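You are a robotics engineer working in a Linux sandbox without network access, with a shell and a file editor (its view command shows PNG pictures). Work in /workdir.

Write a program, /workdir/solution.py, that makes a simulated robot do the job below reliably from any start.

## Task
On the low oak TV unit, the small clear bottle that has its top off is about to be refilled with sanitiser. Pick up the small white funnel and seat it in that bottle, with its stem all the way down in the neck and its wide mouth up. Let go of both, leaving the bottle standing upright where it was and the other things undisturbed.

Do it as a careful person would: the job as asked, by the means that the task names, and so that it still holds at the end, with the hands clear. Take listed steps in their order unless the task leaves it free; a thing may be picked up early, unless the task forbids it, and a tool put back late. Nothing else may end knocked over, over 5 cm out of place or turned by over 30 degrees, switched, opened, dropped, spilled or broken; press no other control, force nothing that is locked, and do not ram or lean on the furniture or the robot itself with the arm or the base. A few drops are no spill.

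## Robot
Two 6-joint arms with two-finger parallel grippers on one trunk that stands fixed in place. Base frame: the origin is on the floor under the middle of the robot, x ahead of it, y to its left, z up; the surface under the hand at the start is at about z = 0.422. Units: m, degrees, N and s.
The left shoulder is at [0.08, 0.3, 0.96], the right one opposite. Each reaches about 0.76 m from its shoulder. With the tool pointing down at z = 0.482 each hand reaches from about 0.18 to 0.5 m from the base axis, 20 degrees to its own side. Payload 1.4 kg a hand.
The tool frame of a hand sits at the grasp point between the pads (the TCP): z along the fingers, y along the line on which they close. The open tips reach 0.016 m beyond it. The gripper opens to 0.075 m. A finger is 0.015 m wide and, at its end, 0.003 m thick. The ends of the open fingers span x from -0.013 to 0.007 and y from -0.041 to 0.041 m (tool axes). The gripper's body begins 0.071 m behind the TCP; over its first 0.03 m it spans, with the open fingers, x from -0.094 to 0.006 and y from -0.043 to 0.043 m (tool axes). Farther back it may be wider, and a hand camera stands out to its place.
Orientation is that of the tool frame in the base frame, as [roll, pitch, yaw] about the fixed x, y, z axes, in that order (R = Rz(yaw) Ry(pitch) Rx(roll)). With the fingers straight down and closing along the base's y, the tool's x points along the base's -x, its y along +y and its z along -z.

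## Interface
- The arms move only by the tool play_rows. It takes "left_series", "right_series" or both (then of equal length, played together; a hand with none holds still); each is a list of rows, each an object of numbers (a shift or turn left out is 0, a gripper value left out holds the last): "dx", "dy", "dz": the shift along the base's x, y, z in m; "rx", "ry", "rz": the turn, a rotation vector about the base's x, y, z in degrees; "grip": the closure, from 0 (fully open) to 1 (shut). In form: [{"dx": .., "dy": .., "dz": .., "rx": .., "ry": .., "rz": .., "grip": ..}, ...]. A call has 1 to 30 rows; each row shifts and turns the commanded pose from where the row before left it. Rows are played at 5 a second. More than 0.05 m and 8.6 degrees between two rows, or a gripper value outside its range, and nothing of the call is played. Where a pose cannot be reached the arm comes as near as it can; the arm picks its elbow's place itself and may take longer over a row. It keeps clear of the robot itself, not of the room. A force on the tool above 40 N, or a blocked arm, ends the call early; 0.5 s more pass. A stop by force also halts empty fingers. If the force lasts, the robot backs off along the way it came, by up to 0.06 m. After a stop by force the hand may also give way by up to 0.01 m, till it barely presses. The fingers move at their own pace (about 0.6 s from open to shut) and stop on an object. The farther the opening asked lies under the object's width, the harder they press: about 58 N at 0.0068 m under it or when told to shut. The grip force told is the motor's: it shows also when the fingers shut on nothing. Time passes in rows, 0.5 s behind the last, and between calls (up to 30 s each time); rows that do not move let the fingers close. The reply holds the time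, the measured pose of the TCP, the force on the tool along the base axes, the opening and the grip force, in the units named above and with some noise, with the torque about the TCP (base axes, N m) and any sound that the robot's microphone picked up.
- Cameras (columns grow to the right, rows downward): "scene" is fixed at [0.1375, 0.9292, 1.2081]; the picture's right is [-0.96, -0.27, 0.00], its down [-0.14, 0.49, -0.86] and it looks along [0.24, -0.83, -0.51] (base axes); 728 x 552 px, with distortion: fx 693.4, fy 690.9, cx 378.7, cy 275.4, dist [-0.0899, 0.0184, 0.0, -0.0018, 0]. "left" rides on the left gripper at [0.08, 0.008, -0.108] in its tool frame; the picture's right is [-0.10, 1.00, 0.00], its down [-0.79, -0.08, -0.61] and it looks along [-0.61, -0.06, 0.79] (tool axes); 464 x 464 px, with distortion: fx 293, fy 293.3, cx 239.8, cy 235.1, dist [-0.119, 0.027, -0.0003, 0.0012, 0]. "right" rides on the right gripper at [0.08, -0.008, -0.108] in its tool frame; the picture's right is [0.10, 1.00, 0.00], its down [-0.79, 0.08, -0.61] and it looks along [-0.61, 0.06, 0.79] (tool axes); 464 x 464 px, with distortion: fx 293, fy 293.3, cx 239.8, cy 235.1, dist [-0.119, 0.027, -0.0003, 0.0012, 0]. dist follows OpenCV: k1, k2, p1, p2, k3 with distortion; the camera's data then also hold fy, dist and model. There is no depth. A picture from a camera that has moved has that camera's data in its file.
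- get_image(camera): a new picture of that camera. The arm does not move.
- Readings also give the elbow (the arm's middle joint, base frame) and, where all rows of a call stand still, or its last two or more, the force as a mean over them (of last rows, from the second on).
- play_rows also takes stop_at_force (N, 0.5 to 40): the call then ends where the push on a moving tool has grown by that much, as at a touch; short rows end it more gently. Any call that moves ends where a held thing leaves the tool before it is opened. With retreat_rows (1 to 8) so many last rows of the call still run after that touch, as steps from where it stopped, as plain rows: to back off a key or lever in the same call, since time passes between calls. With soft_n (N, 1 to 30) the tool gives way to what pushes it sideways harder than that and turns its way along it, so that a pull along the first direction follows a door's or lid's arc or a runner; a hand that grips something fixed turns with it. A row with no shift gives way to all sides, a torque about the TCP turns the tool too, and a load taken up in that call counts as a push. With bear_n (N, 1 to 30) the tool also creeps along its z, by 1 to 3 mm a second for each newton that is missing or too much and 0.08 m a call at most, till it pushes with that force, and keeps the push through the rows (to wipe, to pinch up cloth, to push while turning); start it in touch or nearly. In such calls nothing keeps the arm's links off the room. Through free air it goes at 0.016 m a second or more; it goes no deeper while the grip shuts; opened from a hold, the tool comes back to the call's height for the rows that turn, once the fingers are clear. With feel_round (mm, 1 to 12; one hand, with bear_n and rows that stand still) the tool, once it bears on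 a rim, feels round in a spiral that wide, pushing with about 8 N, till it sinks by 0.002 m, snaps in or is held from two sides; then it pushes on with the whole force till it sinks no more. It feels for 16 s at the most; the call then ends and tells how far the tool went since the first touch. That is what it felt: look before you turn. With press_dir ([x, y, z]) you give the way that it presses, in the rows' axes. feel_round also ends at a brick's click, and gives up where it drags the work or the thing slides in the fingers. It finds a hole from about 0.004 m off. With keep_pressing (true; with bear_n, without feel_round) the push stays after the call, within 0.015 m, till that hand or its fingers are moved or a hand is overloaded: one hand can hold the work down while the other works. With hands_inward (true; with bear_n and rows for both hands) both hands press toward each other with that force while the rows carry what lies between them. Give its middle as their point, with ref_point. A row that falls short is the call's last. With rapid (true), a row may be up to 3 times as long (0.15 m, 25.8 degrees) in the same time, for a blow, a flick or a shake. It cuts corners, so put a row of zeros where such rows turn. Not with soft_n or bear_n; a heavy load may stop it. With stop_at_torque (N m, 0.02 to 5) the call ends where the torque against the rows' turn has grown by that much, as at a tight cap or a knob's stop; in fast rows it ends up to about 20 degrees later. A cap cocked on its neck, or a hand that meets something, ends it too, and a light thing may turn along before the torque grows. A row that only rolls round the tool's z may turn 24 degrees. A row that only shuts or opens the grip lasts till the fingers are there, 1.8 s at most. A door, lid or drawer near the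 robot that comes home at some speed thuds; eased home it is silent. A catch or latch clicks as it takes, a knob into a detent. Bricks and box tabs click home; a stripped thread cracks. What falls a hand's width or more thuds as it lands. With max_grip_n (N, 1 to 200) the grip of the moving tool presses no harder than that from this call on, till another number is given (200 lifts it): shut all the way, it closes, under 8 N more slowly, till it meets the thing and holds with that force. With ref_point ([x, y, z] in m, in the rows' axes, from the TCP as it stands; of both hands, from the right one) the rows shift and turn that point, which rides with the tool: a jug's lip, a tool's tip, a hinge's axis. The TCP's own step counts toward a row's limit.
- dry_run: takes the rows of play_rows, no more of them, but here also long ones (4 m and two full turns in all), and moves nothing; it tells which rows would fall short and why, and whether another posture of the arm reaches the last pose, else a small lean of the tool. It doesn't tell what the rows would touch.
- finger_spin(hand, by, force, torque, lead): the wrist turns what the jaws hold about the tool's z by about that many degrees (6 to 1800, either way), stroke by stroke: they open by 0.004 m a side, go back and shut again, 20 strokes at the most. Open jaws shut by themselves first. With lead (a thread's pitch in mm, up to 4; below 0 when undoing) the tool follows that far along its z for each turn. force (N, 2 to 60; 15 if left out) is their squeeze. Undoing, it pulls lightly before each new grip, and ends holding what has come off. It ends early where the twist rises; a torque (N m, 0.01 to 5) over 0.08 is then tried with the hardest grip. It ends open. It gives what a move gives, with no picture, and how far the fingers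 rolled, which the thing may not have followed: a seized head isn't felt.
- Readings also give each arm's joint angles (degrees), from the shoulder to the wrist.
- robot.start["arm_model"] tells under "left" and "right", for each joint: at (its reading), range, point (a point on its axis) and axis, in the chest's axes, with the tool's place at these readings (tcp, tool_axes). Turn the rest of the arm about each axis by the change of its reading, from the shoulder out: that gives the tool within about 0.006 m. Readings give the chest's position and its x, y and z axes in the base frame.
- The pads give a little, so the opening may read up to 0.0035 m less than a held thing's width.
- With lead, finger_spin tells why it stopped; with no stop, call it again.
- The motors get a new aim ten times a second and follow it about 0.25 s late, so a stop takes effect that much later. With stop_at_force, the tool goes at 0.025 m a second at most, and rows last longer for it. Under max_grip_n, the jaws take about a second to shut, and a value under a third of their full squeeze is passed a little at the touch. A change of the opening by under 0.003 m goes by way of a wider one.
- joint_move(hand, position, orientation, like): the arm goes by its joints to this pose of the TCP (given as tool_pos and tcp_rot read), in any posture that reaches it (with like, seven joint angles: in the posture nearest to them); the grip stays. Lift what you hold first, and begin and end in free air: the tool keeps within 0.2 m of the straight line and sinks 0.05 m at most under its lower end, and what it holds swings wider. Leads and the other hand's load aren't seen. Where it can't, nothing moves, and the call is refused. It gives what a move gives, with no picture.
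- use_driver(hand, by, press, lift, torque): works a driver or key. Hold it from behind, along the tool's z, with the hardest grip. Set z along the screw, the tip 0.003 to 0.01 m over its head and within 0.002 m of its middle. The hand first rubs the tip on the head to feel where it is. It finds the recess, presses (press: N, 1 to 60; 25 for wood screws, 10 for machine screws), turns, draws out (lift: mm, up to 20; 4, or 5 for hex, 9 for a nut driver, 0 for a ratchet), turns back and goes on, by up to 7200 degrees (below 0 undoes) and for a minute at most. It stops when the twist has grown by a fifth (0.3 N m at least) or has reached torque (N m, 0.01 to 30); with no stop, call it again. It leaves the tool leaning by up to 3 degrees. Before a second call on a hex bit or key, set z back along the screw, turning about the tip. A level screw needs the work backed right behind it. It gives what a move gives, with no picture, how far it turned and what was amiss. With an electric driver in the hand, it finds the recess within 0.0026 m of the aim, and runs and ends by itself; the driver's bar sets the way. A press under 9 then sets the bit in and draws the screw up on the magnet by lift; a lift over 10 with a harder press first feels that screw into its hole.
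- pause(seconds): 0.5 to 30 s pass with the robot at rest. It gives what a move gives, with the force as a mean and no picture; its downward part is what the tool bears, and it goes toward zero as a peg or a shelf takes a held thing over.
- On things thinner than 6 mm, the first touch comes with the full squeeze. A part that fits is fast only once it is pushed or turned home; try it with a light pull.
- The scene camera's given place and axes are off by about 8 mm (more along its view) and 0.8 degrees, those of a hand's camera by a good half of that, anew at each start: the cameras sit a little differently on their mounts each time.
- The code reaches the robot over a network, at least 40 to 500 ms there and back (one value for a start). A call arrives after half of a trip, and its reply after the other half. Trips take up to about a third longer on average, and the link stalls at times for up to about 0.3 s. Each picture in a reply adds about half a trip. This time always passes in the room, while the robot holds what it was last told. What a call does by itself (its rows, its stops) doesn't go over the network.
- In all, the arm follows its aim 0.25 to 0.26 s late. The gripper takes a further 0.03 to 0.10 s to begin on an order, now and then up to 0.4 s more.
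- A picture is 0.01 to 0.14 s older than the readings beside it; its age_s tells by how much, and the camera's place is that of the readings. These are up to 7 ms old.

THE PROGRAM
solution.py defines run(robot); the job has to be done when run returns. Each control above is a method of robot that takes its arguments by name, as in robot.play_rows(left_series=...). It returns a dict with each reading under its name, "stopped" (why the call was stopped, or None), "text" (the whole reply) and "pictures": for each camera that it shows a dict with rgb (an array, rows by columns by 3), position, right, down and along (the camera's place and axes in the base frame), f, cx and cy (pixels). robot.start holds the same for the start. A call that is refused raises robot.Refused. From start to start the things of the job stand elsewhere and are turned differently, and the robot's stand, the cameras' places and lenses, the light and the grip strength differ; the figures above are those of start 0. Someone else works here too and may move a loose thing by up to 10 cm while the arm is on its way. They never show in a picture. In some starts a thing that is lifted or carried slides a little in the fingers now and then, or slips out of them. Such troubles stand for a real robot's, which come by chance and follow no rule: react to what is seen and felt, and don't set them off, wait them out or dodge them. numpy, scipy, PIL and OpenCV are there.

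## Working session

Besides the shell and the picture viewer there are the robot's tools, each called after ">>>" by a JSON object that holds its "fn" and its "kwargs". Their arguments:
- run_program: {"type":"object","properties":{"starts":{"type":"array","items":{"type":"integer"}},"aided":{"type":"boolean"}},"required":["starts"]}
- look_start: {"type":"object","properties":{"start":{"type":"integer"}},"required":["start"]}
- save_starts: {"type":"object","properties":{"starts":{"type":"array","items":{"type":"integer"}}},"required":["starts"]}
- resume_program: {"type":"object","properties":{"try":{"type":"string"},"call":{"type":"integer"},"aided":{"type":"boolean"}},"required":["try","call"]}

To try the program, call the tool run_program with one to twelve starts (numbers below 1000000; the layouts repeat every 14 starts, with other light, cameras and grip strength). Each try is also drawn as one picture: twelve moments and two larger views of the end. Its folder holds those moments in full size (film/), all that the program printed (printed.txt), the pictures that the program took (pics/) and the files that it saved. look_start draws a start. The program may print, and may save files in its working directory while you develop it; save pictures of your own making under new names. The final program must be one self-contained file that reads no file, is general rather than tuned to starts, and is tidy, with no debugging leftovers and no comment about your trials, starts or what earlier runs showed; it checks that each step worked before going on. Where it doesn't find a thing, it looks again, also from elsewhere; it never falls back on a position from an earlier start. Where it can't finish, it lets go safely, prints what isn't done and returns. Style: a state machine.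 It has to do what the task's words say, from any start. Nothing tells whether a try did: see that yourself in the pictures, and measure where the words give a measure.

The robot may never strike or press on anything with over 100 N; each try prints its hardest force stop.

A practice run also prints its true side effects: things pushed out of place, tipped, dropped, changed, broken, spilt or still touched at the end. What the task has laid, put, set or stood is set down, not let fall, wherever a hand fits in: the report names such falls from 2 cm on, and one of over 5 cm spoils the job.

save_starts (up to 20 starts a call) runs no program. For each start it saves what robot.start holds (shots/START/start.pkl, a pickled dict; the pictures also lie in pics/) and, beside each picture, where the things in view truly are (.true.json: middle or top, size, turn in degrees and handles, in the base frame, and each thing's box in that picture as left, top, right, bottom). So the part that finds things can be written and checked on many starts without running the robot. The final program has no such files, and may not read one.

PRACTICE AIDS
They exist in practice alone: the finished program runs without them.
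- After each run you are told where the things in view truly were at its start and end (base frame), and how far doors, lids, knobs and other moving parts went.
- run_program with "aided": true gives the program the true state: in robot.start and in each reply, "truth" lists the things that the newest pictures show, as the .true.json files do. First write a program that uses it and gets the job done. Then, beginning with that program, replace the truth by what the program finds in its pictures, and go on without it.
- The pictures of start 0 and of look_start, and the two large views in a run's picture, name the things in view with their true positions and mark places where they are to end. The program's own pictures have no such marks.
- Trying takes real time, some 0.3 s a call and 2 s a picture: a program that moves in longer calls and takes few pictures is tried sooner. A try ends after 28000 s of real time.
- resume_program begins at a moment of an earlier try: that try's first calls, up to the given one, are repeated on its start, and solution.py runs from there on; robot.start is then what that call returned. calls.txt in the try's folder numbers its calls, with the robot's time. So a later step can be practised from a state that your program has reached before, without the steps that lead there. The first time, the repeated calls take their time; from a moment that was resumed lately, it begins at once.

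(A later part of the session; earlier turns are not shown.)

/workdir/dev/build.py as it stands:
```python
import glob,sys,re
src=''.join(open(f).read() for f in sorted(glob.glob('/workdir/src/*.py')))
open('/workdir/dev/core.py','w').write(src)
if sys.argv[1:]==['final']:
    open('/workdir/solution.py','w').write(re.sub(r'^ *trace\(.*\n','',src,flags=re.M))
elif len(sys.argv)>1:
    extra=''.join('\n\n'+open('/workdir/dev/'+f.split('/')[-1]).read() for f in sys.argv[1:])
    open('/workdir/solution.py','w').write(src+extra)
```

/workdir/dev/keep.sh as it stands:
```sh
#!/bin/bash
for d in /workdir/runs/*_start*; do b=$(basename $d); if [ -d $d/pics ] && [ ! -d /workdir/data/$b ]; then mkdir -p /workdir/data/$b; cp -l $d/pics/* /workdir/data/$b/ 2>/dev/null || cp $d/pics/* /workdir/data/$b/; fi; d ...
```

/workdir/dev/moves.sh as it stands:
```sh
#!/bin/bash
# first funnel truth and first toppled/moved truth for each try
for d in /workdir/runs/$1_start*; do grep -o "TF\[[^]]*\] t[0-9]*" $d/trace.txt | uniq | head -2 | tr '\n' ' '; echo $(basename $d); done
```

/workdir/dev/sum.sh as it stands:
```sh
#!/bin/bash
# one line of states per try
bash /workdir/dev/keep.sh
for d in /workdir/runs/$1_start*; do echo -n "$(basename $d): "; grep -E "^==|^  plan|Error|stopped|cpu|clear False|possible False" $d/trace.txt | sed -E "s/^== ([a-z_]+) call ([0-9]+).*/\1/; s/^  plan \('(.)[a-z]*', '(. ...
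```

```bash
cd /workdir; cat src/a_head.py src/b_vision.py src/c_scan.py
```

```text
"""Seat the small white funnel in the open clear bottle on the TV unit.

The table is surveyed from both hands and the fixed camera. A planner picks a hand and a grip (across
the rim, on the wall or on the stem), with stops on the table where no grip serves both ends; a funnel
at the edge of reach is first tugged or raked nearer. Funnel, bottle and fingers are located by fitting
their outlines to the pictures, and the last centimetres of each move are steered by the hand's own camera.
`Job` is the state machine. Lengths are in metres.
"""
from collections import namedtuple
from itertools import product

import cv2
import numpy as np
from scipy.spatial.transform import Rotation

UP = np.array([0.0, 0.0, 1.0])
LEVEL = np.array([1.0, 1.0, 0.0])
TABLE_Z = 0.422
TABLE_DEPTH = 0.37  # from its front edge to the wall
TABLE_AREA = ((0.20, -0.42), (0.80, 0.40))  # the part of the room that is searched
FUNNEL_HEIGHT, FUNNEL_RADIUS = 0.0475, 0.024
BOTTLE_HEIGHT = 0.091
SEAT = 0.0255  # height of a seated funnel's rim over the neck
OPEN_GAP = 0.075

Pose = namedtuple("Pose", "pos axis")  # middle of a round thing's mouth, and the way it faces


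# ---------------------------------------------------------------- geometry

def unit(v):
    return v / np.maximum(np.linalg.norm(v, axis=-1, keepdims=True), 1e-12)


def length(v):
    return np.linalg.norm(v, axis=-1)


def dot(a, b):
    return np.sum(a * b, axis=-1)


def turn(vector):
    return Rotation.from_rotvec(vector).as_matrix()


def turn_onto(a, b):
    """The smallest rotation vector that takes direction a to direction b."""
    cross = np.cross(a, b)
    return unit(cross) * np.arctan2(length(cross), a @ b)


def degrees_between(a, b):
    return np.degrees(length(turn_onto(a, b)))


def bearing(angle):
    return np.stack([np.cos(angle), np.sin(angle), np.zeros_like(angle)], -1)


def frame_along(axis):
    """Axes whose z is the given one and whose y is level."""
    y = np.cross(UP, axis)
    y = unit(y) if length(y) > 1e-6 else np.array([0.0, 1.0, 0.0])
    return np.column_stack([np.cross(y, axis), y, axis])


def at_height(pos, z):
    return pos * LEVEL + UP * z


def lattice(*axes):
    return np.stack(np.meshgrid(*axes, indexing="ij"), -1).reshape(-1, len(axes))


def along_lines(corners, count):
    """Evenly spread points on a chain of lines, and the chain's direction at each."""
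    corners = np.asarray(corners, float)
    sides = np.diff(corners, axis=0)
    shares = (np.arange(count) + 0.5) / count
    points = corners[:-1, None] + sides[:, None] * shares[:, None]
    return points.reshape(-1, corners.shape[1]), np.repeat(unit(sides), count, axis=0)


# ---------------------------------------------------------------- pictures

def sample(image, pixels):
    """The image's values at the given places, interpolated."""
    flat = pixels.reshape(-1, 2)
    padded = np.zeros((len(flat) // 1024 * 1024 + 1024, 2), np.float32)
    padded[:len(flat)] = flat
    values = cv2.remap(image, padded.reshape(-1, 1024, 2), None, cv2.INTER_LINEAR,
                       borderMode=cv2.BORDER_REPLICATE)
    values = values.reshape((-1,) + image.shape[2:])[:len(flat)]
    return values.reshape(pixels.shape[:-1] + image.shape[2:])


class View:
    """A picture with its camera, and the channels that the searches work on."""

    def __init__(self, picture):
        self.pos = np.array(picture["position"], float)
        u, _, vt = np.linalg.svd(np.column_stack([picture[k] for k in ("right", "down", "along")]))
        self.axes = u @ vt
        self.focal = np.array([picture["f"], picture.get("fy", picture["f"])], float)
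        self.centre = np.array([picture["cx"], picture["cy"]], float)
        self.dist = np.array(picture.get("dist", np.zeros(5)), float)

        self.rgb = cv2.GaussianBlur(np.asarray(picture["rgb"], np.float32), (0, 0), 0.6)
        red, green, blue = cv2.split(cv2.GaussianBlur(self.rgb, (0, 0), 1.0) + 1.0)
        brown = (red > 1.2 * green) & (blue < 0.55 * red) & (red > 15)
        share = float(np.median(blue[brown] / red[brown])) if brown.sum() > 500 else 0.2
        self.wood_red = float(np.median(red[brown])) if brown.sum() > 500 else 100.0
        # Oak in any shade is near zero in this channel; white and clear plastic stand out.
        self.pale = self.rgb[..., 2] - share * self.rgb[..., 0]
        self.paleness = (blue / red - share) / (1 - share)
        self.wood = ((self.paleness < 0.22) & (red > 1.05 * green) & (red > 10)).astype(np.float32)
        whitish = (self.paleness > 0.6) & (red > 0.5 * self.wood_red)
        oak = np.median(self.rgb[brown], axis=0) if brown.sum() > 500 else np.array([100.0, 70.0, 20.0])
        white = np.median(self.rgb[whitish], axis=0) if whitish.sum() > 500 else np.array([100.0, 100.0, 90.0])
        # Pink is what no mix of oak and white gives.
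        self.pink = (self.rgb @ unit(np.cross(oak, white)) / (length(self.rgb) + 30)).astype(np.float32)
        grey = self.rgb.mean(axis=2, keepdims=True)
        self.colour = 0.4 * grey + 2 * (self.rgb - grey)  # hue counts for more than shading
        self.free = np.zeros_like(self.wood)  # where the picture shows the room
        self.free[2:-2, 2:-2] = 1

    def project(self, points):
        local = (points - self.pos) @ self.axes
        flat = np.clip(local[..., :2] / np.maximum(local[..., 2:], 1e-3), -2, 2)
        x, y = flat[..., 0], flat[..., 1]
        r2 = x * x + y * y
        k1, k2, p1, p2, k3 = self.dist
        bounded = np.minimum(r2, 2.0)
        gain = 1 + bounded * (k1 + bounded * (k2 + bounded * k3))
        u = x * gain + 2 * p1 * x * y + p2 * (r2 + 2 * x * x)
        v = y * gain + p1 * (r2 + 2 * y * y) + 2 * p2 * x * y
        return np.stack([u, v], -1) * self.focal + self.centre

    def at(self, image, points):
        return sample(image, self.project(points))

    def shows(self, points):
        return self.at(self.free, points) > 0.99

    def pixel_size(self, point):
        return length(point - self.pos) / self.focal[0]

    def blank(self, points):
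        """Mark the part of the picture that a convex body covers."""
        hull = cv2.convexHull(np.round(self.project(points)).astype(np.int32))
        cv2.fillConvexPoly(self.free, hull, 0)


# ---------------------------------------------------------------- shapes

class Shape:
    """A body of revolution: radius and height in mm, from its foot up to its mouth at zero.

    Each ring is (radius, height, kind, arc): a bright "line" or a "step" that is bright on
    its outside, on the "near" or "far" half of the body or "all" round it.
    """

    def __init__(self, profile, rings=()):
        self.profile = np.array(profile, float) / 1000
        self.rings = [(r / 1000, z / 1000, kind, arc) for r, z, kind, arc in rings]
        self.height = -self.profile[0, 1]

    def covers(self, pose, eye, points, margin=0.0):
        """Whether the lines of sight to the points pass through the body."""
        sight = unit(points - eye)
        nearest = dot(pose.pos - pose.axis * self.height / 2 - eye, sight)
        steps = nearest[:, None] + np.linspace(-0.6, 0.6, 90) * self.height
        offset = eye + sight[:, None] * steps[..., None] - pose.pos
        z = offset @ pose.axis
        radius = np.interp(z, self.profile[:, 1], self.profile[:, 0] + margin, left=0, right=0)
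        return (dot(offset, offset) - z * z < radius * radius - 1e-12).any(axis=1)

    def _contour(self, reach, rise, step):
        """Rows of (radius, height, angle, tangent's r and z, normal's r and z) on the contour."""
        chain = np.vstack([[0, self.profile[0, 1]], self.profile, [0, 0]])
        sides = np.diff(chain, axis=0)
        normals = unit(sides[:, ::-1] * [1, -1])
        rows = []
        for i, (r, z) in enumerate(self.profile):
            angles = self._angles(r, step)
            faces = [n[0] * (reach * np.cos(angles) - r) + n[1] * (rise - z) for n in normals[i:i + 2]]
            between = unit(normals[i] + normals[i + 1])
            rows += [(r, z, a, 0, 0, *between) for a in angles[faces[0] * faces[1] < 0]]
        for start, side, normal in zip(self.profile[:-1], sides[1:], normals[1:]):
            for r, z in along_lines([start, start + side], max(1, round(length(side) / step)))[0]:
                cosine = (r - normal[1] * (rise - z) / normal[0]) / max(reach, 1e-6)
                if abs(cosine) < 1:
                    rows += [(r, z, sign * np.arccos(cosine), *side, *normal) for sign in (1, -1)]
        return rows

    @staticmethod
    def _angles(radius, step):
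        count = max(10, int(2 * np.pi * radius / step))
        return (np.arange(count) + 0.5) * 2 * np.pi / count

    def edges(self, pose, eye, step):
        """Points on the edges seen from the eye, the way to each one's dark side, and its kind."""
        frame = frame_along(pose.axis)
        local = (eye - pose.pos) @ frame
        rows = self._contour(np.hypot(local[0], local[1]), local[2], step)
        kinds = ["outline"] * len(rows)
        for r, z, kind, arc in self.rings:
            angles = self._angles(r, step)
            keep = {"all": angles >= 0, "near": np.cos(angles) > 0.3, "far": np.cos(angles) < -0.3}[arc]
            rows += [(r, z, a, 0, 0, -1, 0) for a in angles[keep]]
            kinds += [kind] * int(keep.sum())
        r, z, angle, tangent_r, tangent_z, normal_r, normal_z = np.array(rows).T[..., None]
        radial = bearing(angle[:, 0] + np.arctan2(local[1], local[0])) @ frame.T
        points = pose.pos + radial * r + pose.axis * z
        tangents = np.where(tangent_z == 0, np.cross(pose.axis, radial),
                            radial * tangent_r + pose.axis * tangent_z)
        outward = unit(np.cross(tangents, points - eye))
        outward *= np.sign(dot(outward, radial * normal_r + pose.axis * normal_z))[:, None]
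        kinds = np.array(kinds)
        keep = (kinds != "outline") | ~self.covers(pose, eye, points + 0.0004 * outward)
        if not 0.1 < local[2] / length(local) < 0.7 or step > 0.002:
            keep &= kinds != "step"  # too near another edge to be told from it
        return points[keep], outward[keep], kinds[keep]


FUNNEL = Shape([(4.25, -47.8), (4.9, -27.3), (22.85, -5), (24.15, 0)], [(23.05, 0.6, "step", "near")])
BOTTLE = Shape([(14.75, -90.6), (15.55, -88.6), (15.7, -23.75), (15.25, -19.85), (10.65, -12.15), (9.25, 0)],
               [(9.7, -11.95, "line", "all"), (13.25, -90.55, "line", "far")])

WIDE_SEARCH, NARROW_SEARCH = (6, 4, 3, 2, 1.5, 1.5), (2, 1.5, 1, 1, 1.5)  # pixels to an edge, in each round of a fit


def strengths(view, points, outward, kinds, offsets):
    """How plainly each edge shows at each offset (in pixels), and the pixels to a metre there."""
    pixels = view.project(points)
    across = (view.project(points + 1e-4 * outward) - pixels) / 1e-4
    scale, across = length(across), unit(across)
    # Bright things look a little larger than they are, and the shapes are drawn so; dark ones look smaller.
    inside, outside = (sample(view.rgb, pixels + k * across).mean(axis=1) + 1 for k in (-2.5, 2.5))
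    shrunk = 0.35 * (1 - np.tanh(2 * np.log(inside / outside))) * (kinds == "outline")
    places = pixels[:, None] + across[:, None] * (offsets - shrunk[:, None])[..., None]
    half = np.where(kinds == "line", np.maximum(1.5, 0.0013 * scale), 0.7)[:, None, None] * across[:, None]
    inner, middle, outer = (sample(view.pale, places + k * half) for k in (-1, 0, 1))
    step = inner - outer
    against_other = sample(view.wood, pixels + 4 * across)[:, None] < 0.5
    contrast = length(sample(view.colour, places - half) - sample(view.colour, places + half))
    step = np.where((kinds == "outline")[:, None] & against_other, contrast, step)
    return np.where((kinds == "line")[:, None], middle - (inner + outer) / 2, step), scale


def peaks(strength, offsets, reach):
    """Offset and height of the best peak in each row, near ones preferred."""
    inner = strength[:, 1:-1]
    is_peak = (inner >= strength[:, :-2]) & (inner >= strength[:, 2:])
    best = np.argmax(inner * is_peak * np.exp(-0.5 * (offsets[1:-1] / reach) ** 2), axis=1)
    row = np.arange(len(best))
    a, b, c = (strength[row, best + k] for k in range(3))
    fine = np.clip(0.5 * (a - c) / np.minimum(a - 2 * b + c, -1e-6), -1, 1) * (offsets[1] - offsets[0])
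    return offsets[best + 1] + fine, np.maximum(b, 0) * is_peak[row, best]


def robust_solve(jacobian, misses, weights, spread, prior, prior_sd):
    """Least squares that discounts misses beyond the spread and is drawn toward a prior."""
    x = np.zeros(jacobian.shape[1])
    stiffness = (0.5 / np.asarray(prior_sd)) ** 2
    for widening in (3, 2, 1, 1, 1):
        w = weights / (1 + ((misses - jacobian @ x) / (spread * widening)) ** 2)
        x = np.linalg.solve(jacobian.T @ (jacobian * w[:, None]) + np.diag(stiffness),
                            jacobian.T @ (w * misses) + stiffness * prior)
    return x


def fit(view, shape, guess, shift_sd=0.02, tilt_sd=5.0, hidden_by=None, reaches=WIDE_SEARCH):
    """Refine a pose on the picture's edges. Gives it with the share of edges that agree."""
    pose = guess
    step = max(0.0012, 1.5 * view.pixel_size(guess.pos))
    for reach in reaches:
        points, outward, kinds = shape.edges(pose, view.pos, step)
        keep = view.shows(points)
        if hidden_by is not None:
            keep &= ~FUNNEL.covers(hidden_by, view.pos, points, margin=0.0015)
        if keep.mean() < 0.3:
            return guess, 0.0
        points, outward, kinds = points[keep], outward[keep], kinds[keep]
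        offsets = np.arange(-reach - 0.5, reach + 0.51, 0.5)
        strength, scale = strengths(view, points, outward, kinds, offsets)
        misses, heights = peaks(strength, offsets, reach)
        weights = np.clip(heights / max(np.median(heights), 4.0), 0, 1) ** 2
        tilt_axes = frame_along(pose.axis)[:, :2]
        jacobian = np.column_stack([outward, np.cross(points - pose.pos, outward) @ tilt_axes]) * scale[:, None]
        prior = np.r_[guess.pos - pose.pos, turn_onto(pose.axis, guess.axis) @ tilt_axes]
        x = robust_solve(jacobian, misses, weights, reach / 4, prior, [shift_sd] * 3 + [np.radians(tilt_sd)] * 2)
        pose = Pose(pose.pos + x[:3], turn(tilt_axes @ x[3:]) @ pose.axis)
    agree = (np.abs(misses - jacobian @ x) < 0.8) & (heights > 3)
    return pose, float(agree.mean())


def match(view, shape, pose, shifts, on_wood=True, hidden_by=None):
    """How well the shape fits the picture at each shift from the pose, from 0 to 1."""
    pixel = view.pixel_size(pose.pos)
    points, outward, kinds = shape.edges(pose, view.pos, max(0.003, 2.5 * pixel))
    half = outward * max(0.0016, 1.5 * pixel)
    places = points + shifts[:, None]
    seen = view.shows(places)
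    if hidden_by is not None:
        seen &= ~FUNNEL.covers(hidden_by, view.pos, points, margin=0.002)
    inner, middle, outer = (view.at(view.pale, places + k * half) for k in (-1, 0, 1))
    step = inner - outer if on_wood else np.abs(inner - outer)
    strength = np.where(kinds == "line", 2 * middle - inner - outer, step)
    clear = np.tanh(strength / (4 + 0.5 * np.abs(np.minimum(inner, outer)) * on_wood + 0.1 * view.wood_red))
    weights = np.where(kinds == "outline", 1.0, 0.4) * seen
    return dot(clear, weights) / np.maximum(weights.sum(axis=1), 0.6 * np.sum(kinds == "outline"))


# ---------------------------------------------------------------- finding things

LYING = np.arctan2(FUNNEL_RADIUS - FUNNEL.profile[0, 0], FUNNEL_HEIGHT)  # slope of a lying funnel's axis
STANDING = Pose(UP * (TABLE_Z + FUNNEL_HEIGHT), UP)
UPSIDE_DOWN = Pose(UP * TABLE_Z, -UP)
BOTTLE_STANDING = Pose(UP * (TABLE_Z + BOTTLE_HEIGHT), UP)


def lying(angle):
    return Pose(UP * (TABLE_Z + FUNNEL_RADIUS * np.cos(LYING)),
                bearing(angle) * np.cos(LYING) + UP * np.sin(LYING))


def scan(view, shape, stances, area=TABLE_AREA, least=0.55, on_wood=True):
    """The places on the table where the shape may be in one of the stances, best first."""
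    step = max(0.002, 1.6 * view.pixel_size(np.r_[np.mean(area, axis=0), TABLE_Z]))
    places = lattice(*(np.arange(lo, hi, step) for lo, hi in zip(*area)), [0.0])
    ring = bearing(np.arange(8) * np.pi / 4) * 0.04
    found = []
    for stance in stances:
        middles = places + stance.pos - stance.axis * shape.height / 4
        likely = view.shows(middles) & (view.at(view.wood, middles) < 0.5)
        if on_wood:
            around = at_height(middles[likely], TABLE_Z + 0.01)[:, None] + ring
            likely[likely] = view.at(view.wood, around).mean(axis=1) > 0.3
        kept = places[likely]
        _, tiles = np.unique(np.floor(kept[:, :2] / (12 * step)) @ [1000, 1], return_inverse=True)
        for tile in range(tiles.max(initial=-1) + 1):
            group = kept[tiles == tile]
            middle = group.mean(axis=0)
            scores = match(view, shape, Pose(stance.pos + middle, stance.axis), group - middle, on_wood)
            if scores.max() > least:
                found.append((scores.max(), Pose(stance.pos + group[scores.argmax()], stance.axis)))
    best = []
    for score, pose in sorted(found, key=lambda f: -f[0]):
        if all(length((pose.pos - other.pos) * LEVEL) > 0.028 for _, other in best):
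            best.append((score, pose))
    return best


def cap_pinkness(view, bottle):
    """How pink it is where a cap on this bottle would be; None if that place is hidden."""
    cap = bottle.pos + lattice([-0.004, 0, 0.004], [-0.004, 0, 0.004], [-0.008, -0.003, 0.002])
    if view.shows(cap).mean() < 0.6:
        return None
    return float(np.median(view.at(view.pink, cap[view.shows(cap)])))


def scan_pump(view):
    """The likeliest place of the tall pump bottle: a clear body on the oak under a black top."""
    places = lattice(*(np.arange(lo, hi, 0.004) for lo, hi in zip(*TABLE_AREA)), [TABLE_Z])
    brightness = view.rgb.max(axis=2) / view.wood_red
    black = ((brightness < 0.6) & (view.wood < 0.5)).astype(np.float32)
    clear = ((view.pale > 0.12 * view.wood_red) & (view.wood < 0.5)).astype(np.float32)
    places = places[view.shows(places + UP * 0.2) & (view.at(black, places + UP * 0.2) > 0.5)]

    def share(image, radius, heights):
        offsets = (bearing(np.arange(8) * np.pi / 4) * radius + UP * np.array(heights)[:, None, None]).reshape(-1, 3)
        points = places[:, None] + offsets
        seen = view.shows(points)
        return dot(view.at(image, points), seen) / np.maximum(seen.sum(axis=1), len(offsets) / 2)

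    scores = (share(black, 0.011, [0.195, 0.205]) * share(black, 0.003, [0.22, 0.235])
              * share(clear, 0.018, [0.01, 0.04, 0.07, 0.1, 0.13]) * (1 - share(black, 0.03, [0.19]))
              * np.minimum(1, 2 * share(view.wood, 0.06, [0.0])))
    if scores.max(initial=0) < 0.3:
        return []
    return [(scores.max(), Pose(places[scores > 0.9 * scores.max()].mean(axis=0), UP))]


def find_wall(views):
    """The table's far edge as (direction away from the robot, distance), or None."""
    places = lattice(np.arange(0.1, 1.0, 0.005), np.arange(-0.6, 0.5, 0.005), [TABLE_Z])
    seen = sum(view.shows(places).astype(float) for view in views)
    wood = sum(view.at(view.wood * view.free, places) for view in views) / np.maximum(seen, 1)
    places, wood = places[seen > 0], wood[seen > 0]
    best = (30, None)
    for away in bearing(np.radians(np.arange(-100, 100, 1.5))):
        distance = places @ away
        band = np.maximum(distance / 0.005, 0).astype(int)
        total, count = (np.convolve(np.bincount(band, w, 300), np.ones(4) / 4, "valid") for w in (wood, 0 * wood + 1))
        share = total / np.maximum(count, 1)
        drop = (share[:-5] - share[5:]) * np.minimum(count[:-5], count[5:])
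        drop[:40] = 0
        if drop.max() > best[0]:
            best = (drop.max(), (away, (drop.argmax() + 4.5) * 0.005))
    return best[1]
```

```bash
cd /workdir; python3 dev/build.py hook.py; wc -l solution.py
```

```text
1736 solution.py
```

>>> {"fn": "run_program", "kwargs": {"starts": [2046,2047,2048,2051,2053,2054,2055,2057,2061,2062,2065,2068], "aided": true}}

```text
start 2046: the program ran to its end; ended at 649 s after 275 calls; force stops 0; side effects: none; picture: runs/059_start2046/film.png
truly, at the start (base frame, m): small funnel middle [0.53, 0.112, 0.445], turned 147.0 degrees; small white-topped spray bottle middle [0.621, -0.085, 0.467], turned 98.0 degrees; large black pump head middle [0.409, -0.158, 0.654], slid to -0.0 (shut 0.0, open 0.014); large black pump top middle [0.405, -0.163, 0.531], turned 165.0 degrees; large black-topped pump bottle middle [0.405, -0.163, 0.52], turned 165.0 degrees; small pink pump middle [0.565, -0.005, 0.533], slid to -0.0 (shut 0.0, open 0.006); pink pump top middle [0.561, -0.001, 0.474], turned -41.0 degrees; small pink-topped lotion bottle middle [0.561, -0.001, 0.467], turned -41.0 degrees; pink spray button middle [0.623, 0.057, 0.533], slid to -0.0 (shut 0.0, open 0.005); clear spray cover middle [0.623, 0.057, 0.529], turned -35.0 degrees
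truly, at the end (base frame, m): small funnel middle [0.621, -0.085, 0.515], turned -174.0 degrees; small white-topped spray bottle middle [0.621, -0.085, 0.467], turned 98.0 degrees; large black pump head middle [0.409, -0.158, 0.654], slid to -0.0 (shut 0.0, open 0.014); large black pump top middle [0.405, -0.163, 0.531], turned 165.0 degrees; large black-topped pump bottle middle [0.405, -0.163, 0.52], turned 165.0 degrees
truly, parts that move: large black pump head slides from 0 (shut) to 14 (open) mm: -0 at the start, -0 to -0 on the way, -0 at the end; small pink pump slides from 0 (shut) to 6 (open) mm: -0 at the start, -0 to -0 on the way, -0 at the end; pink spray button slides from 0 (shut) to 5 (open) mm: -0 at the start, -0 to -0 on the way, -0 at the end; white spray button slides from 0 (shut) to 5 (open) mm: -0 at the start, -0 to -0 on the way, -0 at the end
Done: the funnel is seated in the bottle.

start 2047: the program ran to its end; ended at 165 s after 85 calls; force stops 0; side effects: none; picture: runs/059_start2047/film.png
truly, at the start (base frame, m): small funnel middle [0.511, -0.025, 0.445], turned -47.0 degrees; small white-topped spray bottle middle [0.435, 0.063, 0.467], turned -90.0 degrees; large black pump head middle [0.409, -0.158, 0.654], slid to -0.0 (shut 0.0, open 0.014); large black pump top middle [0.405, -0.163, 0.531], turned 165.0 degrees; large black-topped pump bottle middle [0.405, -0.163, 0.52], turned 165.0 degrees; small pink pump middle [0.565, -0.005, 0.533], slid to -0.0 (shut 0.0, open 0.006); pink spray button middle [0.623, 0.057, 0.533], slid to -0.0 (shut 0.0, open 0.005); clear spray cover middle [0.623, 0.057, 0.529], turned -35.0 degrees; pink pump top middle [0.561, -0.001, 0.474], turned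 -41.0 degrees; pink spray top middle [0.623, 0.057, 0.475], turned -35.0 degrees; small pink-topped lotion bottle middle [0.561, -0.001, 0.467], turned -41.0 degrees; small pink-topped spray bottle middle [0.623, 0.057, 0.467], turned -35.0 degrees
truly, at the end (base frame, m): small funnel middle [0.435, 0.063, 0.515], turned 6.0 degrees; small white-topped spray bottle middle [0.435, 0.063, 0.467], turned -90.0 degrees; large black pump head middle [0.409, -0.158, 0.654], slid to -0.0 (shut 0.0, open 0.014); large black pump top middle [0.405, -0.163, 0.531], turned 165.0 degrees; large black-topped pump bottle middle [0.405, -0.163, 0.52], turned 165.0 degrees
truly, parts that move: large black pump head slides from 0 (shut) to 14 (open) mm: -0 at the start, -0 to -0 on the way, -0 at the end; small pink pump slides from 0 (shut) to 6 (open) mm: -0 at the start, -0 to -0 on the way, -0 at the end; pink spray button slides from 0 (shut) to 5 (open) mm: -0 at the start, -0 to -0 on the way, -0 at the end; white spray button slides from 0 (shut) to 5 (open) mm: -0 at the start, -0 to -0 on the way, -0 at the end
Done: the funnel is seated in the bottle.

start 2048: the program ran to its end; ended at 147 s after 63 calls; force stops 0; side effects: none; picture: runs/059_start2048/film.png
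truly, at the start (base frame, m): small funnel middle [0.589, 0.19, 0.445], turned -132.0 degrees; small white-topped spray bottle middle [0.453, -0.035, 0.467], turned -133.0 degrees; large black pump head middle [0.409, -0.158, 0.654], slid to -0.0 (shut 0.0, open 0.014); large black pump top middle [0.405, -0.163, 0.531], turned 165.0 degrees; large black-topped pump bottle middle [0.405, -0.163, 0.52], turned 165.0 degrees; small pink pump middle [0.565, -0.005, 0.533], slid to -0.0 (shut 0.0, open 0.006); pink pump top middle [0.561, -0.001, 0.474], turned -41.0 degrees; pink spray button middle [0.623, 0.057, 0.533], slid to -0.0 (shut 0.0, open 0.005); clear spray cover middle [0.623, 0.057, 0.529], turned -35.0 degrees; small pink-topped lotion bottle middle [0.561, -0.001, 0.467], turned -41.0 degrees; pink spray top middle [0.623, 0.057, 0.475], turned -35.0 degrees; small pink-topped spray bottle middle [0.623, 0.057, 0.467], turned -35.0 degrees
truly, at the end (base frame, m): small funnel middle [0.452, -0.035, 0.515], turned -172.0 degrees; small white-topped spray bottle middle [0.453, -0.035, 0.467], turned -133.0 degrees; large black pump head middle [0.409, -0.158, 0.654], slid to -0.0 (shut 0.0, open 0.014); large black pump top middle [0.405, -0.163, 0.531], turned 165.0 degrees; large black-topped pump bottle middle [0.405, -0.163, 0.52], turned 165.0 degrees
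truly, parts that move: large black pump head slides from 0 (shut) to 14 (open) mm: -0 at the start, -0 to -0 on the way, -0 at the end; small pink pump slides from 0 (shut) to 6 (open) mm: -0 at the start, -0 to -0 on the way, -0 at the end; pink spray button slides from 0 (shut) to 5 (open) mm: -0 at the start, -0 to -0 on the way, -0 at the end; white spray button slides from 0 (shut) to 5 (open) mm: -0 at the start, -0 to -0 on the way, -0 at the end
Done: the funnel is seated in the bottle.

start 2051: the program ran to its end; ended at 137 s after 61 calls; force stops 0; side effects: none; picture: runs/059_start2051/film.png
truly, at the start (base frame, m): small funnel middle [0.602, 0.188, 0.445], turned -130.0 degrees; small white-topped spray bottle middle [0.499, 0.015, 0.467], turned -10.0 degrees; large black pump head middle [0.409, -0.158, 0.654], slid to -0.0 (shut 0.0, open 0.014); large black pump top middle [0.405, -0.163, 0.531], turned 165.0 degrees; large black-topped pump bottle middle [0.405, -0.163, 0.52], turned 165.0 degrees; small pink pump middle [0.565, -0.005, 0.533], slid to -0.0 (shut 0.0, open 0.006); pink pump top middle [0.561, -0.001, 0.474], turned -41.0 degrees; small pink-topped lotion bottle middle [0.561, -0.001, 0.467], turned -41.0 degrees; pink spray button middle [0.623, 0.057, 0.533], slid to -0.0 (shut 0.0, open 0.005); clear spray cover middle [0.623, 0.057, 0.529], turned -35.0 degrees; pink spray top middle [0.623, 0.057, 0.475], turned -35.0 degrees; small pink-topped spray bottle middle [0.623, 0.057, 0.467], turned -35.0 degrees
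truly, at the end (base frame, m): small funnel middle [0.498, 0.015, 0.515], turned -140.0 degrees; small white-topped spray bottle middle [0.498, 0.015, 0.467], turned -10.0 degrees; large black pump head middle [0.409, -0.158, 0.654], slid to -0.0 (shut 0.0, open 0.014); large black pump top middle [0.405, -0.163, 0.531], turned 165.0 degrees; large black-topped pump bottle middle [0.405, -0.163, 0.52], turned 165.0 degrees
truly, parts that move: large black pump head slides from 0 (shut) to 14 (open) mm: -0 at the start, -0 to -0 on the way, -0 at the end; small pink pump slides from 0 (shut) to 6 (open) mm: -0 at the start, -0 to -0 on the way, -0 at the end; pink spray button slides from 0 (shut) to 5 (open) mm: -0 at the start, -0 to -0 on the way, -0 at the end; white spray button slides from 0 (shut) to 5 (open) mm: -0 at the start, -0 to -0 on the way, -0 at the end
Done: the funnel is seated in the bottle.

start 2053: the program ran to its end; ended at 243 s after 85 calls; force stops 0; side effects: none; picture: runs/059_start2053/film.png
truly, at the start (base frame, m): small funnel middle [0.56, 0.16, 0.445], turned -67.0 degrees; small white-topped spray bottle middle [0.477, 0.087, 0.467], turned 123.0 degrees; large black pump head middle [0.444, -0.123, 0.654], slid to -0.0 (shut 0.0, open 0.014); large black pump top middle [0.441, -0.128, 0.531], turned 165.0 degrees; large black-topped pump bottle middle [0.441, -0.128, 0.52], turned 165.0 degrees; small pink pump middle [0.6, 0.031, 0.533], slid to -0.0 (shut 0.0, open 0.006); pink pump top middle [0.596, 0.034, 0.474], turned -41.0 degrees; pink spray button middle [0.658, 0.092, 0.533], slid to -0.0 (shut 0.0, open 0.005); clear spray cover middle [0.658, 0.092, 0.529], turned -35.0 degrees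; pink spray top middle [0.658, 0.092, 0.475], turned -35.0 degrees; small pink-topped lotion bottle middle [0.596, 0.034, 0.467], turned -41.0 degrees
truly, at the end (base frame, m): small funnel middle [0.477, 0.087, 0.515], turned -45.0 degrees; small white-topped spray bottle middle [0.477, 0.087, 0.467], turned 123.0 degrees; large black pump head middle [0.444, -0.123, 0.654], slid to -0.0 (shut 0.0, open 0.014); large black pump top middle [0.441, -0.128, 0.531], turned 165.0 degrees; large black-topped pump bottle middle [0.441, -0.128, 0.52], turned 165.0 degrees
truly, parts that move: large black pump head slides from 0 (shut) to 14 (open) mm: -0 at the start, -0 to -0 on the way, -0 at the end; small pink pump slides from 0 (shut) to 6 (open) mm: -0 at the start, -0 to -0 on the way, -0 at the end; pink spray button slides from 0 (shut) to 5 (open) mm: -0 at the start, -0 to -0 on the way, -0 at the end; white spray button slides from 0 (shut) to 5 (open) mm: -0 at the start, -0 to -0 on the way, -0 at the end
Done: the funnel is seated in the bottle.

start 2054: the program ran to its end; ended at 161 s after 67 calls; force stops 0; side effects: none; picture: runs/059_start2054/film.png
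truly, at the start (base frame, m): small funnel middle [0.545, 0.07, 0.445], turned 173.0 degrees; small white-topped spray bottle middle [0.452, -0.163, 0.467], turned 140.0 degrees; large black pump head middle [0.409, -0.229, 0.654], slid to -0.0 (shut 0.0, open 0.014); large black pump top middle [0.405, -0.234, 0.531], turned 165.0 degrees; large black-topped pump bottle middle [0.405, -0.234, 0.52], turned 165.0 degrees; small pink pump middle [0.565, -0.075, 0.533], slid to -0.0 (shut 0.0, open 0.006); pink pump top middle [0.561, -0.072, 0.474], turned -41.0 degrees; pink spray button middle [0.623, -0.014, 0.533], slid to -0.0 (shut 0.0, open 0.005); clear spray cover middle [0.623, -0.014, 0.529], turned -35.0 degrees; small pink-topped lotion bottle middle [0.561, -0.072, 0.467], turned -41.0 degrees; pink spray top middle [0.623, -0.014, 0.475], turned -35.0 degrees; small pink-topped spray bottle middle [0.623, -0.014, 0.467], turned -35.0 degrees
truly, at the end (base frame, m): small funnel middle [0.452, -0.163, 0.515], turned 157.0 degrees; small white-topped spray bottle middle [0.452, -0.163, 0.467], turned 140.0 degrees; large black pump head middle [0.409, -0.229, 0.654], slid to -0.0 (shut 0.0, open 0.014); large black pump top middle [0.405, -0.234, 0.531], turned 165.0 degrees; large black-topped pump bottle middle [0.405, -0.234, 0.52], turned 165.0 degrees
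truly, parts that move: large black pump head slides from 0 (shut) to 14 (open) mm: -0 at the start, -0 to -0 on the way, -0 at the end; small pink pump slides from 0 (shut) to 6 (open) mm: -0 at the start, -0 to -0 on the way, -0 at the end; pink spray button slides from 0 (shut) to 5 (open) mm: -0 at the start, -0 to -0 on the way, -0 at the end; white spray button slides from 0 (shut) to 5 (open) mm: -0 at the start, -0 to -0 on the way, -0 at the end
Done: the funnel is seated in the bottle.

start 2055: the program ran to its end; ended at 149 s after 61 calls; force stops 0; side effects: none; picture: runs/059_start2055/film.png
truly, at the start (base frame, m): small funnel middle [0.426, 0.028, 0.445], turned -70.0 degrees; small white-topped spray bottle middle [0.626, -0.129, 0.467], turned -176.0 degrees; large black pump head middle [0.409, -0.158, 0.654], slid to -0.0 (shut 0.0, open 0.014); large black pump top middle [0.405, -0.163, 0.531], turned 165.0 degrees; small pink pump middle [0.565, -0.005, 0.533], slid to -0.0 (shut 0.0, open 0.006); large black-topped pump bottle middle [0.405, -0.163, 0.52], turned 165.0 degrees; pink pump top middle [0.561, -0.001, 0.474], turned -41.0 degrees; pink spray button middle [0.623, 0.057, 0.533], slid to -0.0 (shut 0.0, open 0.005); clear spray cover middle [0.623, 0.057, 0.529], turned -35.0 degrees; pink spray top middle [0.623, 0.057, 0.475], turned -35.0 degrees; small pink-topped lotion bottle middle [0.561, -0.001, 0.467], turned -41.0 degrees; small pink-topped spray bottle middle [0.623, 0.057, 0.467], turned -35.0 degrees
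truly, at the end (base frame, m): small funnel middle [0.626, -0.129, 0.515], turned -104.0 degrees; small white-topped spray bottle middle [0.626, -0.129, 0.467], turned -176.0 degrees; large black pump head middle [0.409, -0.158, 0.654], slid to -0.0 (shut 0.0, open 0.014); large black pump top middle [0.405, -0.163, 0.531], turned 165.0 degrees; large black-topped pump bottle middle [0.405, -0.163, 0.52], turned 165.0 degrees
truly, parts that move: large black pump head slides from 0 (shut) to 14 (open) mm: -0 at the start, -0 to -0 on the way, -0 at the end; small pink pump slides from 0 (shut) to 6 (open) mm: -0 at the start, -0 to -0 on the way, -0 at the end; pink spray button slides from 0 (shut) to 5 (open) mm: -0 at the start, -0 to -0 on the way, -0 at the end; white spray button slides from 0 (shut) to 5 (open) mm: -0 at the start, -0 to -0 on the way, -0 at the end
Done: the funnel is seated in the bottle.

start 2057: the program ran to its end; ended at 476 s after 184 calls; force stops 0; side effects: none; picture: runs/059_start2057/film.png
truly, at the start (base frame, m): small funnel middle [0.504, 0.022, 0.445], turned 142.0 degrees; small white-topped spray bottle middle [0.639, -0.097, 0.467], turned -24.0 degrees; large black pump head middle [0.444, -0.193, 0.654], slid to -0.0 (shut 0.0, open 0.014); large black pump top middle [0.441, -0.199, 0.531], turned 165.0 degrees; large black-topped pump bottle middle [0.441, -0.199, 0.52], turned 165.0 degrees; small pink pump middle [0.6, -0.04, 0.533], slid to -0.0 (shut 0.0, open 0.006); pink pump top middle [0.596, -0.037, 0.474], turned -41.0 degrees; pink spray button middle [0.658, 0.022, 0.533], slid to -0.0 (shut 0.0, open 0.005); clear spray cover middle [0.658, 0.022, 0.529], turned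 -35.0 degrees; pink spray top middle [0.658, 0.022, 0.475], turned -35.0 degrees; small pink-topped lotion bottle middle [0.596, -0.037, 0.467], turned -41.0 degrees; small pink-topped spray bottle middle [0.658, 0.022, 0.467], turned -35.0 degrees
truly, at the end (base frame, m): small funnel middle [0.639, -0.097, 0.515], turned 42.0 degrees; small white-topped spray bottle middle [0.639, -0.097, 0.467], turned -24.0 degrees; large black pump head middle [0.444, -0.193, 0.654], slid to -0.0 (shut 0.0, open 0.014); large black pump top middle [0.441, -0.199, 0.531], turned 165.0 degrees; large black-topped pump bottle middle [0.441, -0.199, 0.52], turned 165.0 degrees
truly, parts that move: large black pump head slides from 0 (shut) to 14 (open) mm: -0 at the start, -0 to -0 on the way, -0 at the end; small pink pump slides from 0 (shut) to 6 (open) mm: -0 at the start, -0 to -0 on the way, -0 at the end; pink spray button slides from 0 (shut) to 5 (open) mm: -0 at the start, -0 to -0 on the way, -0 at the end; white spray button slides from 0 (shut) to 5 (open) mm: -0 at the start, -0 to -0 on the way, -0 at the end
Done: the funnel is seated in the bottle.

start 2061: the program ran to its end; ended at 235 s after 77 calls; force stops 0; side effects: none; picture: runs/059_start2061/film.png
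truly, at the start (base frame, m): small funnel middle [0.511, -0.025, 0.445], turned -47.0 degrees; small white-topped spray bottle middle [0.435, 0.063, 0.467], turned -90.0 degrees; large black pump head middle [0.409, -0.158, 0.654], slid to -0.0 (shut 0.0, open 0.014); large black pump top middle [0.405, -0.163, 0.531], turned 165.0 degrees; large black-topped pump bottle middle [0.405, -0.163, 0.52], turned 165.0 degrees; small pink pump middle [0.565, -0.005, 0.533], slid to -0.0 (shut 0.0, open 0.006); pink spray button middle [0.623, 0.057, 0.533], slid to -0.0 (shut 0.0, open 0.005); pink pump top middle [0.561, -0.001, 0.474], turned -41.0 degrees; clear spray cover middle [0.623, 0.057, 0.529], turned -35.0 degrees; pink spray top middle [0.623, 0.057, 0.475], turned -35.0 degrees; small pink-topped lotion bottle middle [0.561, -0.001, 0.467], turned -41.0 degrees; small pink-topped spray bottle middle [0.623, 0.057, 0.467], turned -35.0 degrees
truly, at the end (base frame, m): small funnel middle [0.435, 0.063, 0.515], turned -2.0 degrees; small white-topped spray bottle middle [0.435, 0.063, 0.467], turned -89.0 degrees; large black pump head middle [0.409, -0.158, 0.654], slid to -0.0 (shut 0.0, open 0.014); large black pump top middle [0.405, -0.163, 0.531], turned 165.0 degrees; large black-topped pump bottle middle [0.405, -0.163, 0.52], turned 165.0 degrees
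truly, parts that move: large black pump head slides from 0 (shut) to 14 (open) mm: -0 at the start, -0 to -0 on the way, -0 at the end; small pink pump slides from 0 (shut) to 6 (open) mm: -0 at the start, -0 to -0 on the way, -0 at the end; pink spray button slides from 0 (shut) to 5 (open) mm: -0 at the start, -0 to -0 on the way, -0 at the end; white spray button slides from 0 (shut) to 5 (open) mm: -0 at the start, -0 to -0 on the way, -0 at the end
Done: the funnel is seated in the bottle.

start 2062: the program ran to its end; ended at 347 s after 141 calls; force stops 0; side effects: none; picture: runs/059_start2062/film.png
truly, at the start (base frame, m): small funnel middle [0.589, 0.19, 0.445], turned -132.0 degrees; small white-topped spray bottle middle [0.453, -0.035, 0.467], turned -133.0 degrees; large black pump head middle [0.409, -0.158, 0.654], slid to -0.0 (shut 0.0, open 0.014); large black pump top middle [0.405, -0.163, 0.531], turned 165.0 degrees; large black-topped pump bottle middle [0.405, -0.163, 0.52], turned 165.0 degrees; small pink pump middle [0.565, -0.005, 0.533], slid to -0.0 (shut 0.0, open 0.006); pink pump top middle [0.561, -0.001, 0.474], turned -41.0 degrees; pink spray button middle [0.623, 0.057, 0.533], slid to -0.0 (shut 0.0, open 0.005); clear spray cover middle [0.623, 0.057, 0.529], turned -35.0 degrees; small pink-topped lotion bottle middle [0.561, -0.001, 0.467], turned -41.0 degrees; pink spray top middle [0.623, 0.057, 0.475], turned -35.0 degrees; small pink-topped spray bottle middle [0.623, 0.057, 0.467], turned -35.0 degrees
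truly, at the end (base frame, m): small funnel middle [0.453, -0.035, 0.515], turned -130.0 degrees; small white-topped spray bottle middle [0.453, -0.035, 0.467], turned -133.0 degrees; large black pump head middle [0.409, -0.158, 0.654], slid to -0.0 (shut 0.0, open 0.014); large black pump top middle [0.405, -0.163, 0.531], turned 165.0 degrees; large black-topped pump bottle middle [0.405, -0.163, 0.52], turned 165.0 degrees
truly, parts that move: large black pump head slides from 0 (shut) to 14 (open) mm: -0 at the start, -0 to -0 on the way, -0 at the end; small pink pump slides from 0 (shut) to 6 (open) mm: -0 at the start, -0 to -0 on the way, -0 at the end; pink spray button slides from 0 (shut) to 5 (open) mm: -0 at the start, -0 to -0 on the way, -0 at the end; white spray button slides from 0 (shut) to 5 (open) mm: -0 at the start, -0 to -0 on the way, -0 at the end
Done: the funnel is seated in the bottle.

start 2065: the program ran to its end; ended at 129 s after 58 calls; force stops 0; side effects: none; picture: runs/059_start2065/film.png
truly, at the start (base frame, m): small funnel middle [0.602, 0.188, 0.445], turned -130.0 degrees; small white-topped spray bottle middle [0.499, 0.015, 0.467], turned -10.0 degrees; large black pump head middle [0.409, -0.158, 0.654], slid to -0.0 (shut 0.0, open 0.014); large black pump top middle [0.405, -0.163, 0.531], turned 165.0 degrees; large black-topped pump bottle middle [0.405, -0.163, 0.52], turned 165.0 degrees; small pink pump middle [0.565, -0.005, 0.533], slid to -0.0 (shut 0.0, open 0.006); pink pump top middle [0.561, -0.001, 0.474], turned -41.0 degrees; pink spray button middle [0.623, 0.057, 0.533], slid to -0.0 (shut 0.0, open 0.005); clear spray cover middle [0.623, 0.057, 0.529], turned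 -35.0 degrees; pink spray top middle [0.623, 0.057, 0.475], turned -35.0 degrees; small pink-topped lotion bottle middle [0.561, -0.001, 0.467], turned -41.0 degrees; small pink-topped spray bottle middle [0.623, 0.057, 0.467], turned -35.0 degrees
truly, at the end (base frame, m): small funnel middle [0.499, 0.015, 0.515], turned -134.0 degrees; small white-topped spray bottle middle [0.499, 0.015, 0.467], turned -10.0 degrees; large black pump head middle [0.409, -0.158, 0.654], slid to -0.0 (shut 0.0, open 0.014); large black pump top middle [0.405, -0.163, 0.531], turned 165.0 degrees; large black-topped pump bottle middle [0.405, -0.163, 0.52], turned 165.0 degrees
truly, parts that move: large black pump head slides from 0 (shut) to 14 (open) mm: -0 at the start, -0 to -0 on the way, -0 at the end; small pink pump slides from 0 (shut) to 6 (open) mm: -0 at the start, -0 to -0 on the way, -0 at the end; pink spray button slides from 0 (shut) to 5 (open) mm: -0 at the start, -0 to -0 on the way, -0 at the end; white spray button slides from 0 (shut) to 5 (open) mm: -0 at the start, -0 to -0 on the way, -0 at the end
Done: the funnel is seated in the bottle.

start 2068: the program ran to its end; ended at 150 s after 70 calls; force stops 0; side effects: none; picture: runs/059_start2068/film.png
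truly, at the start (base frame, m): small funnel middle [0.545, 0.07, 0.445], turned 173.0 degrees; small white-topped spray bottle middle [0.452, -0.163, 0.467], turned 140.0 degrees; large black pump head middle [0.409, -0.229, 0.654], slid to -0.0 (shut 0.0, open 0.014); large black pump top middle [0.405, -0.234, 0.531], turned 165.0 degrees; large black-topped pump bottle middle [0.405, -0.234, 0.52], turned 165.0 degrees; small pink pump middle [0.565, -0.075, 0.533], slid to -0.0 (shut 0.0, open 0.006); pink pump top middle [0.561, -0.072, 0.474], turned -41.0 degrees; small pink-topped lotion bottle middle [0.561, -0.072, 0.467], turned -41.0 degrees; pink spray button middle [0.623, -0.014, 0.533], slid to -0.0 (shut 0.0, open 0.005); clear spray cover middle [0.623, -0.014, 0.529], turned -35.0 degrees; pink spray top middle [0.623, -0.014, 0.475], turned -35.0 degrees; small pink-topped spray bottle middle [0.623, -0.014, 0.467], turned -35.0 degrees
truly, at the end (base frame, m): small funnel middle [0.452, -0.163, 0.515], turned 152.0 degrees; small white-topped spray bottle middle [0.452, -0.163, 0.467], turned 140.0 degrees; large black pump head middle [0.409, -0.229, 0.654], slid to -0.0 (shut 0.0, open 0.014); large black pump top middle [0.405, -0.234, 0.531], turned 165.0 degrees; large black-topped pump bottle middle [0.405, -0.234, 0.52], turned 165.0 degrees; small pink pump middle [0.565, -0.075, 0.533], slid to -0.0 (shut 0.0, open 0.006)
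truly, parts that move: large black pump head slides from 0 (shut) to 14 (open) mm: -0 at the start, -0 to -0 on the way, -0 at the end; small pink pump slides from 0 (shut) to 6 (open) mm: -0 at the start, -0 to -0 on the way, -0 at the end; pink spray button slides from 0 (shut) to 5 (open) mm: -0 at the start, -0 to -0 on the way, -0 at the end; white spray button slides from 0 (shut) to 5 (open) mm: -0 at the start, -0 to -0 on the way, -0 at the end
Done: the funnel is seated in the bottle.
```

```bash
cd /workdir; bash dev/sum.sh 059; bash dev/moves.sh 059
```

```text
059_start2046: survey choose (lA38>469) approach reach (lA38>469) recover survey choose (lA114>444) approach reach (lA114>444) grip carry set_down survey choose (lB38>538) approach reach (lB28>538) grip carry align recover choose (lB28>469) carry set_down survey choose (rA42>538) approach reach (rA42>538) grip carry put_back survey choose (rB28>538) approach reach (rB28>538) grip carry align enter withdraw enter withdraw enter insert check finish cpu 243 t=643
059_start2047: survey choose (rA42>538) approach reach (rA38>538) grip carry align enter withdraw enter insert check finish cpu 61 t=159
059_start2048: survey choose (lA42>538) approach reach (lA42>538) grip carry align enter insert check finish cpu 50 t=141
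059_start2051: survey choose (lA48>538) approach reach (lA46>538) grip carry align enter insert check finish cpu 54 t=132
059_start2053: survey choose (lA42>538) approach reach (lA42>538) recover survey choose (lA96>444) approach reach (lE6>444) grip choose (lE9>538) carry align enter insert check finish cpu 117 t=232
059_start2054: survey choose (lB38>538) approach reach (lB38>538) grip carry align enter insert check finish cpu 61 t=147
059_start2055: survey choose (rA48>538) approach reach (rA46>538) grip carry align enter insert check finish cpu 60 t=143
059_start2057: survey choose (rB18>538) approach reach (rA48>538) recover survey choose (rA96>444) approach reach (rA102>444) grip carry set_down survey choose (lB38>469) approach reach (lB28>469) grip carry set_down survey choose (rB48>538) approach reach (rB48>538) grip carry align enter insert check finish cpu 206 t=463
059_start2061: survey choose (rA42>538) approach reach (rA38>538) grip carry align enter withdraw enter insert check finish cpu 137 t=223
059_start2062: survey choose (lA42>538) approach reach (lA42>538) recover survey choose (lT17>444) approach reach (lT17>444) grip tug survey choose (lB18>538) approach reach (lB18>538) grip carry align enter withdraw enter insert check finish cpu 133 t=341
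059_start2065: survey choose (lA48>538) approach reach (lA46>538) grip carry align enter insert check finish cpu 45 t=124
059_start2068: survey choose (lB38>538) approach reach (lB38>538) grip carry align enter insert check finish cpu 59 t=143
TF[530, 112, 445] t0 TF[491, 32, 435] t67 059_start2046
TF[511, -25, 445] t0 TF[508, -29, 463] t1 059_start2047
TF[589, 190, 445] t0 TF[588, 190, 464] t0 059_start2048
TF[602, 188, 445] t0 TF[599, 189, 463] t1 059_start2051
TF[560, 160, 445] t0 TF[536, 102, 435] t67 059_start2053
TF[545, 70, 445] t0 TF[542, 68, 466] t7 059_start2054
TF[426, 28, 445] t0 TF[425, 25, 464] t1 059_start2055
TF[504, 22, 445] t0 TF[473, -68, 435] t67 059_start2057
TF[511, -25, 445] t0 TF[506, -31, 461] t2 059_start2061
TF[589, 190, 445] t0 TF[635, 118, 435] t67 059_start2062
TF[602, 188, 445] t0 TF[599, 190, 463] t1 059_start2065
TF[545, 70, 445] t0 TF[541, 67, 466] t5 059_start2068
```

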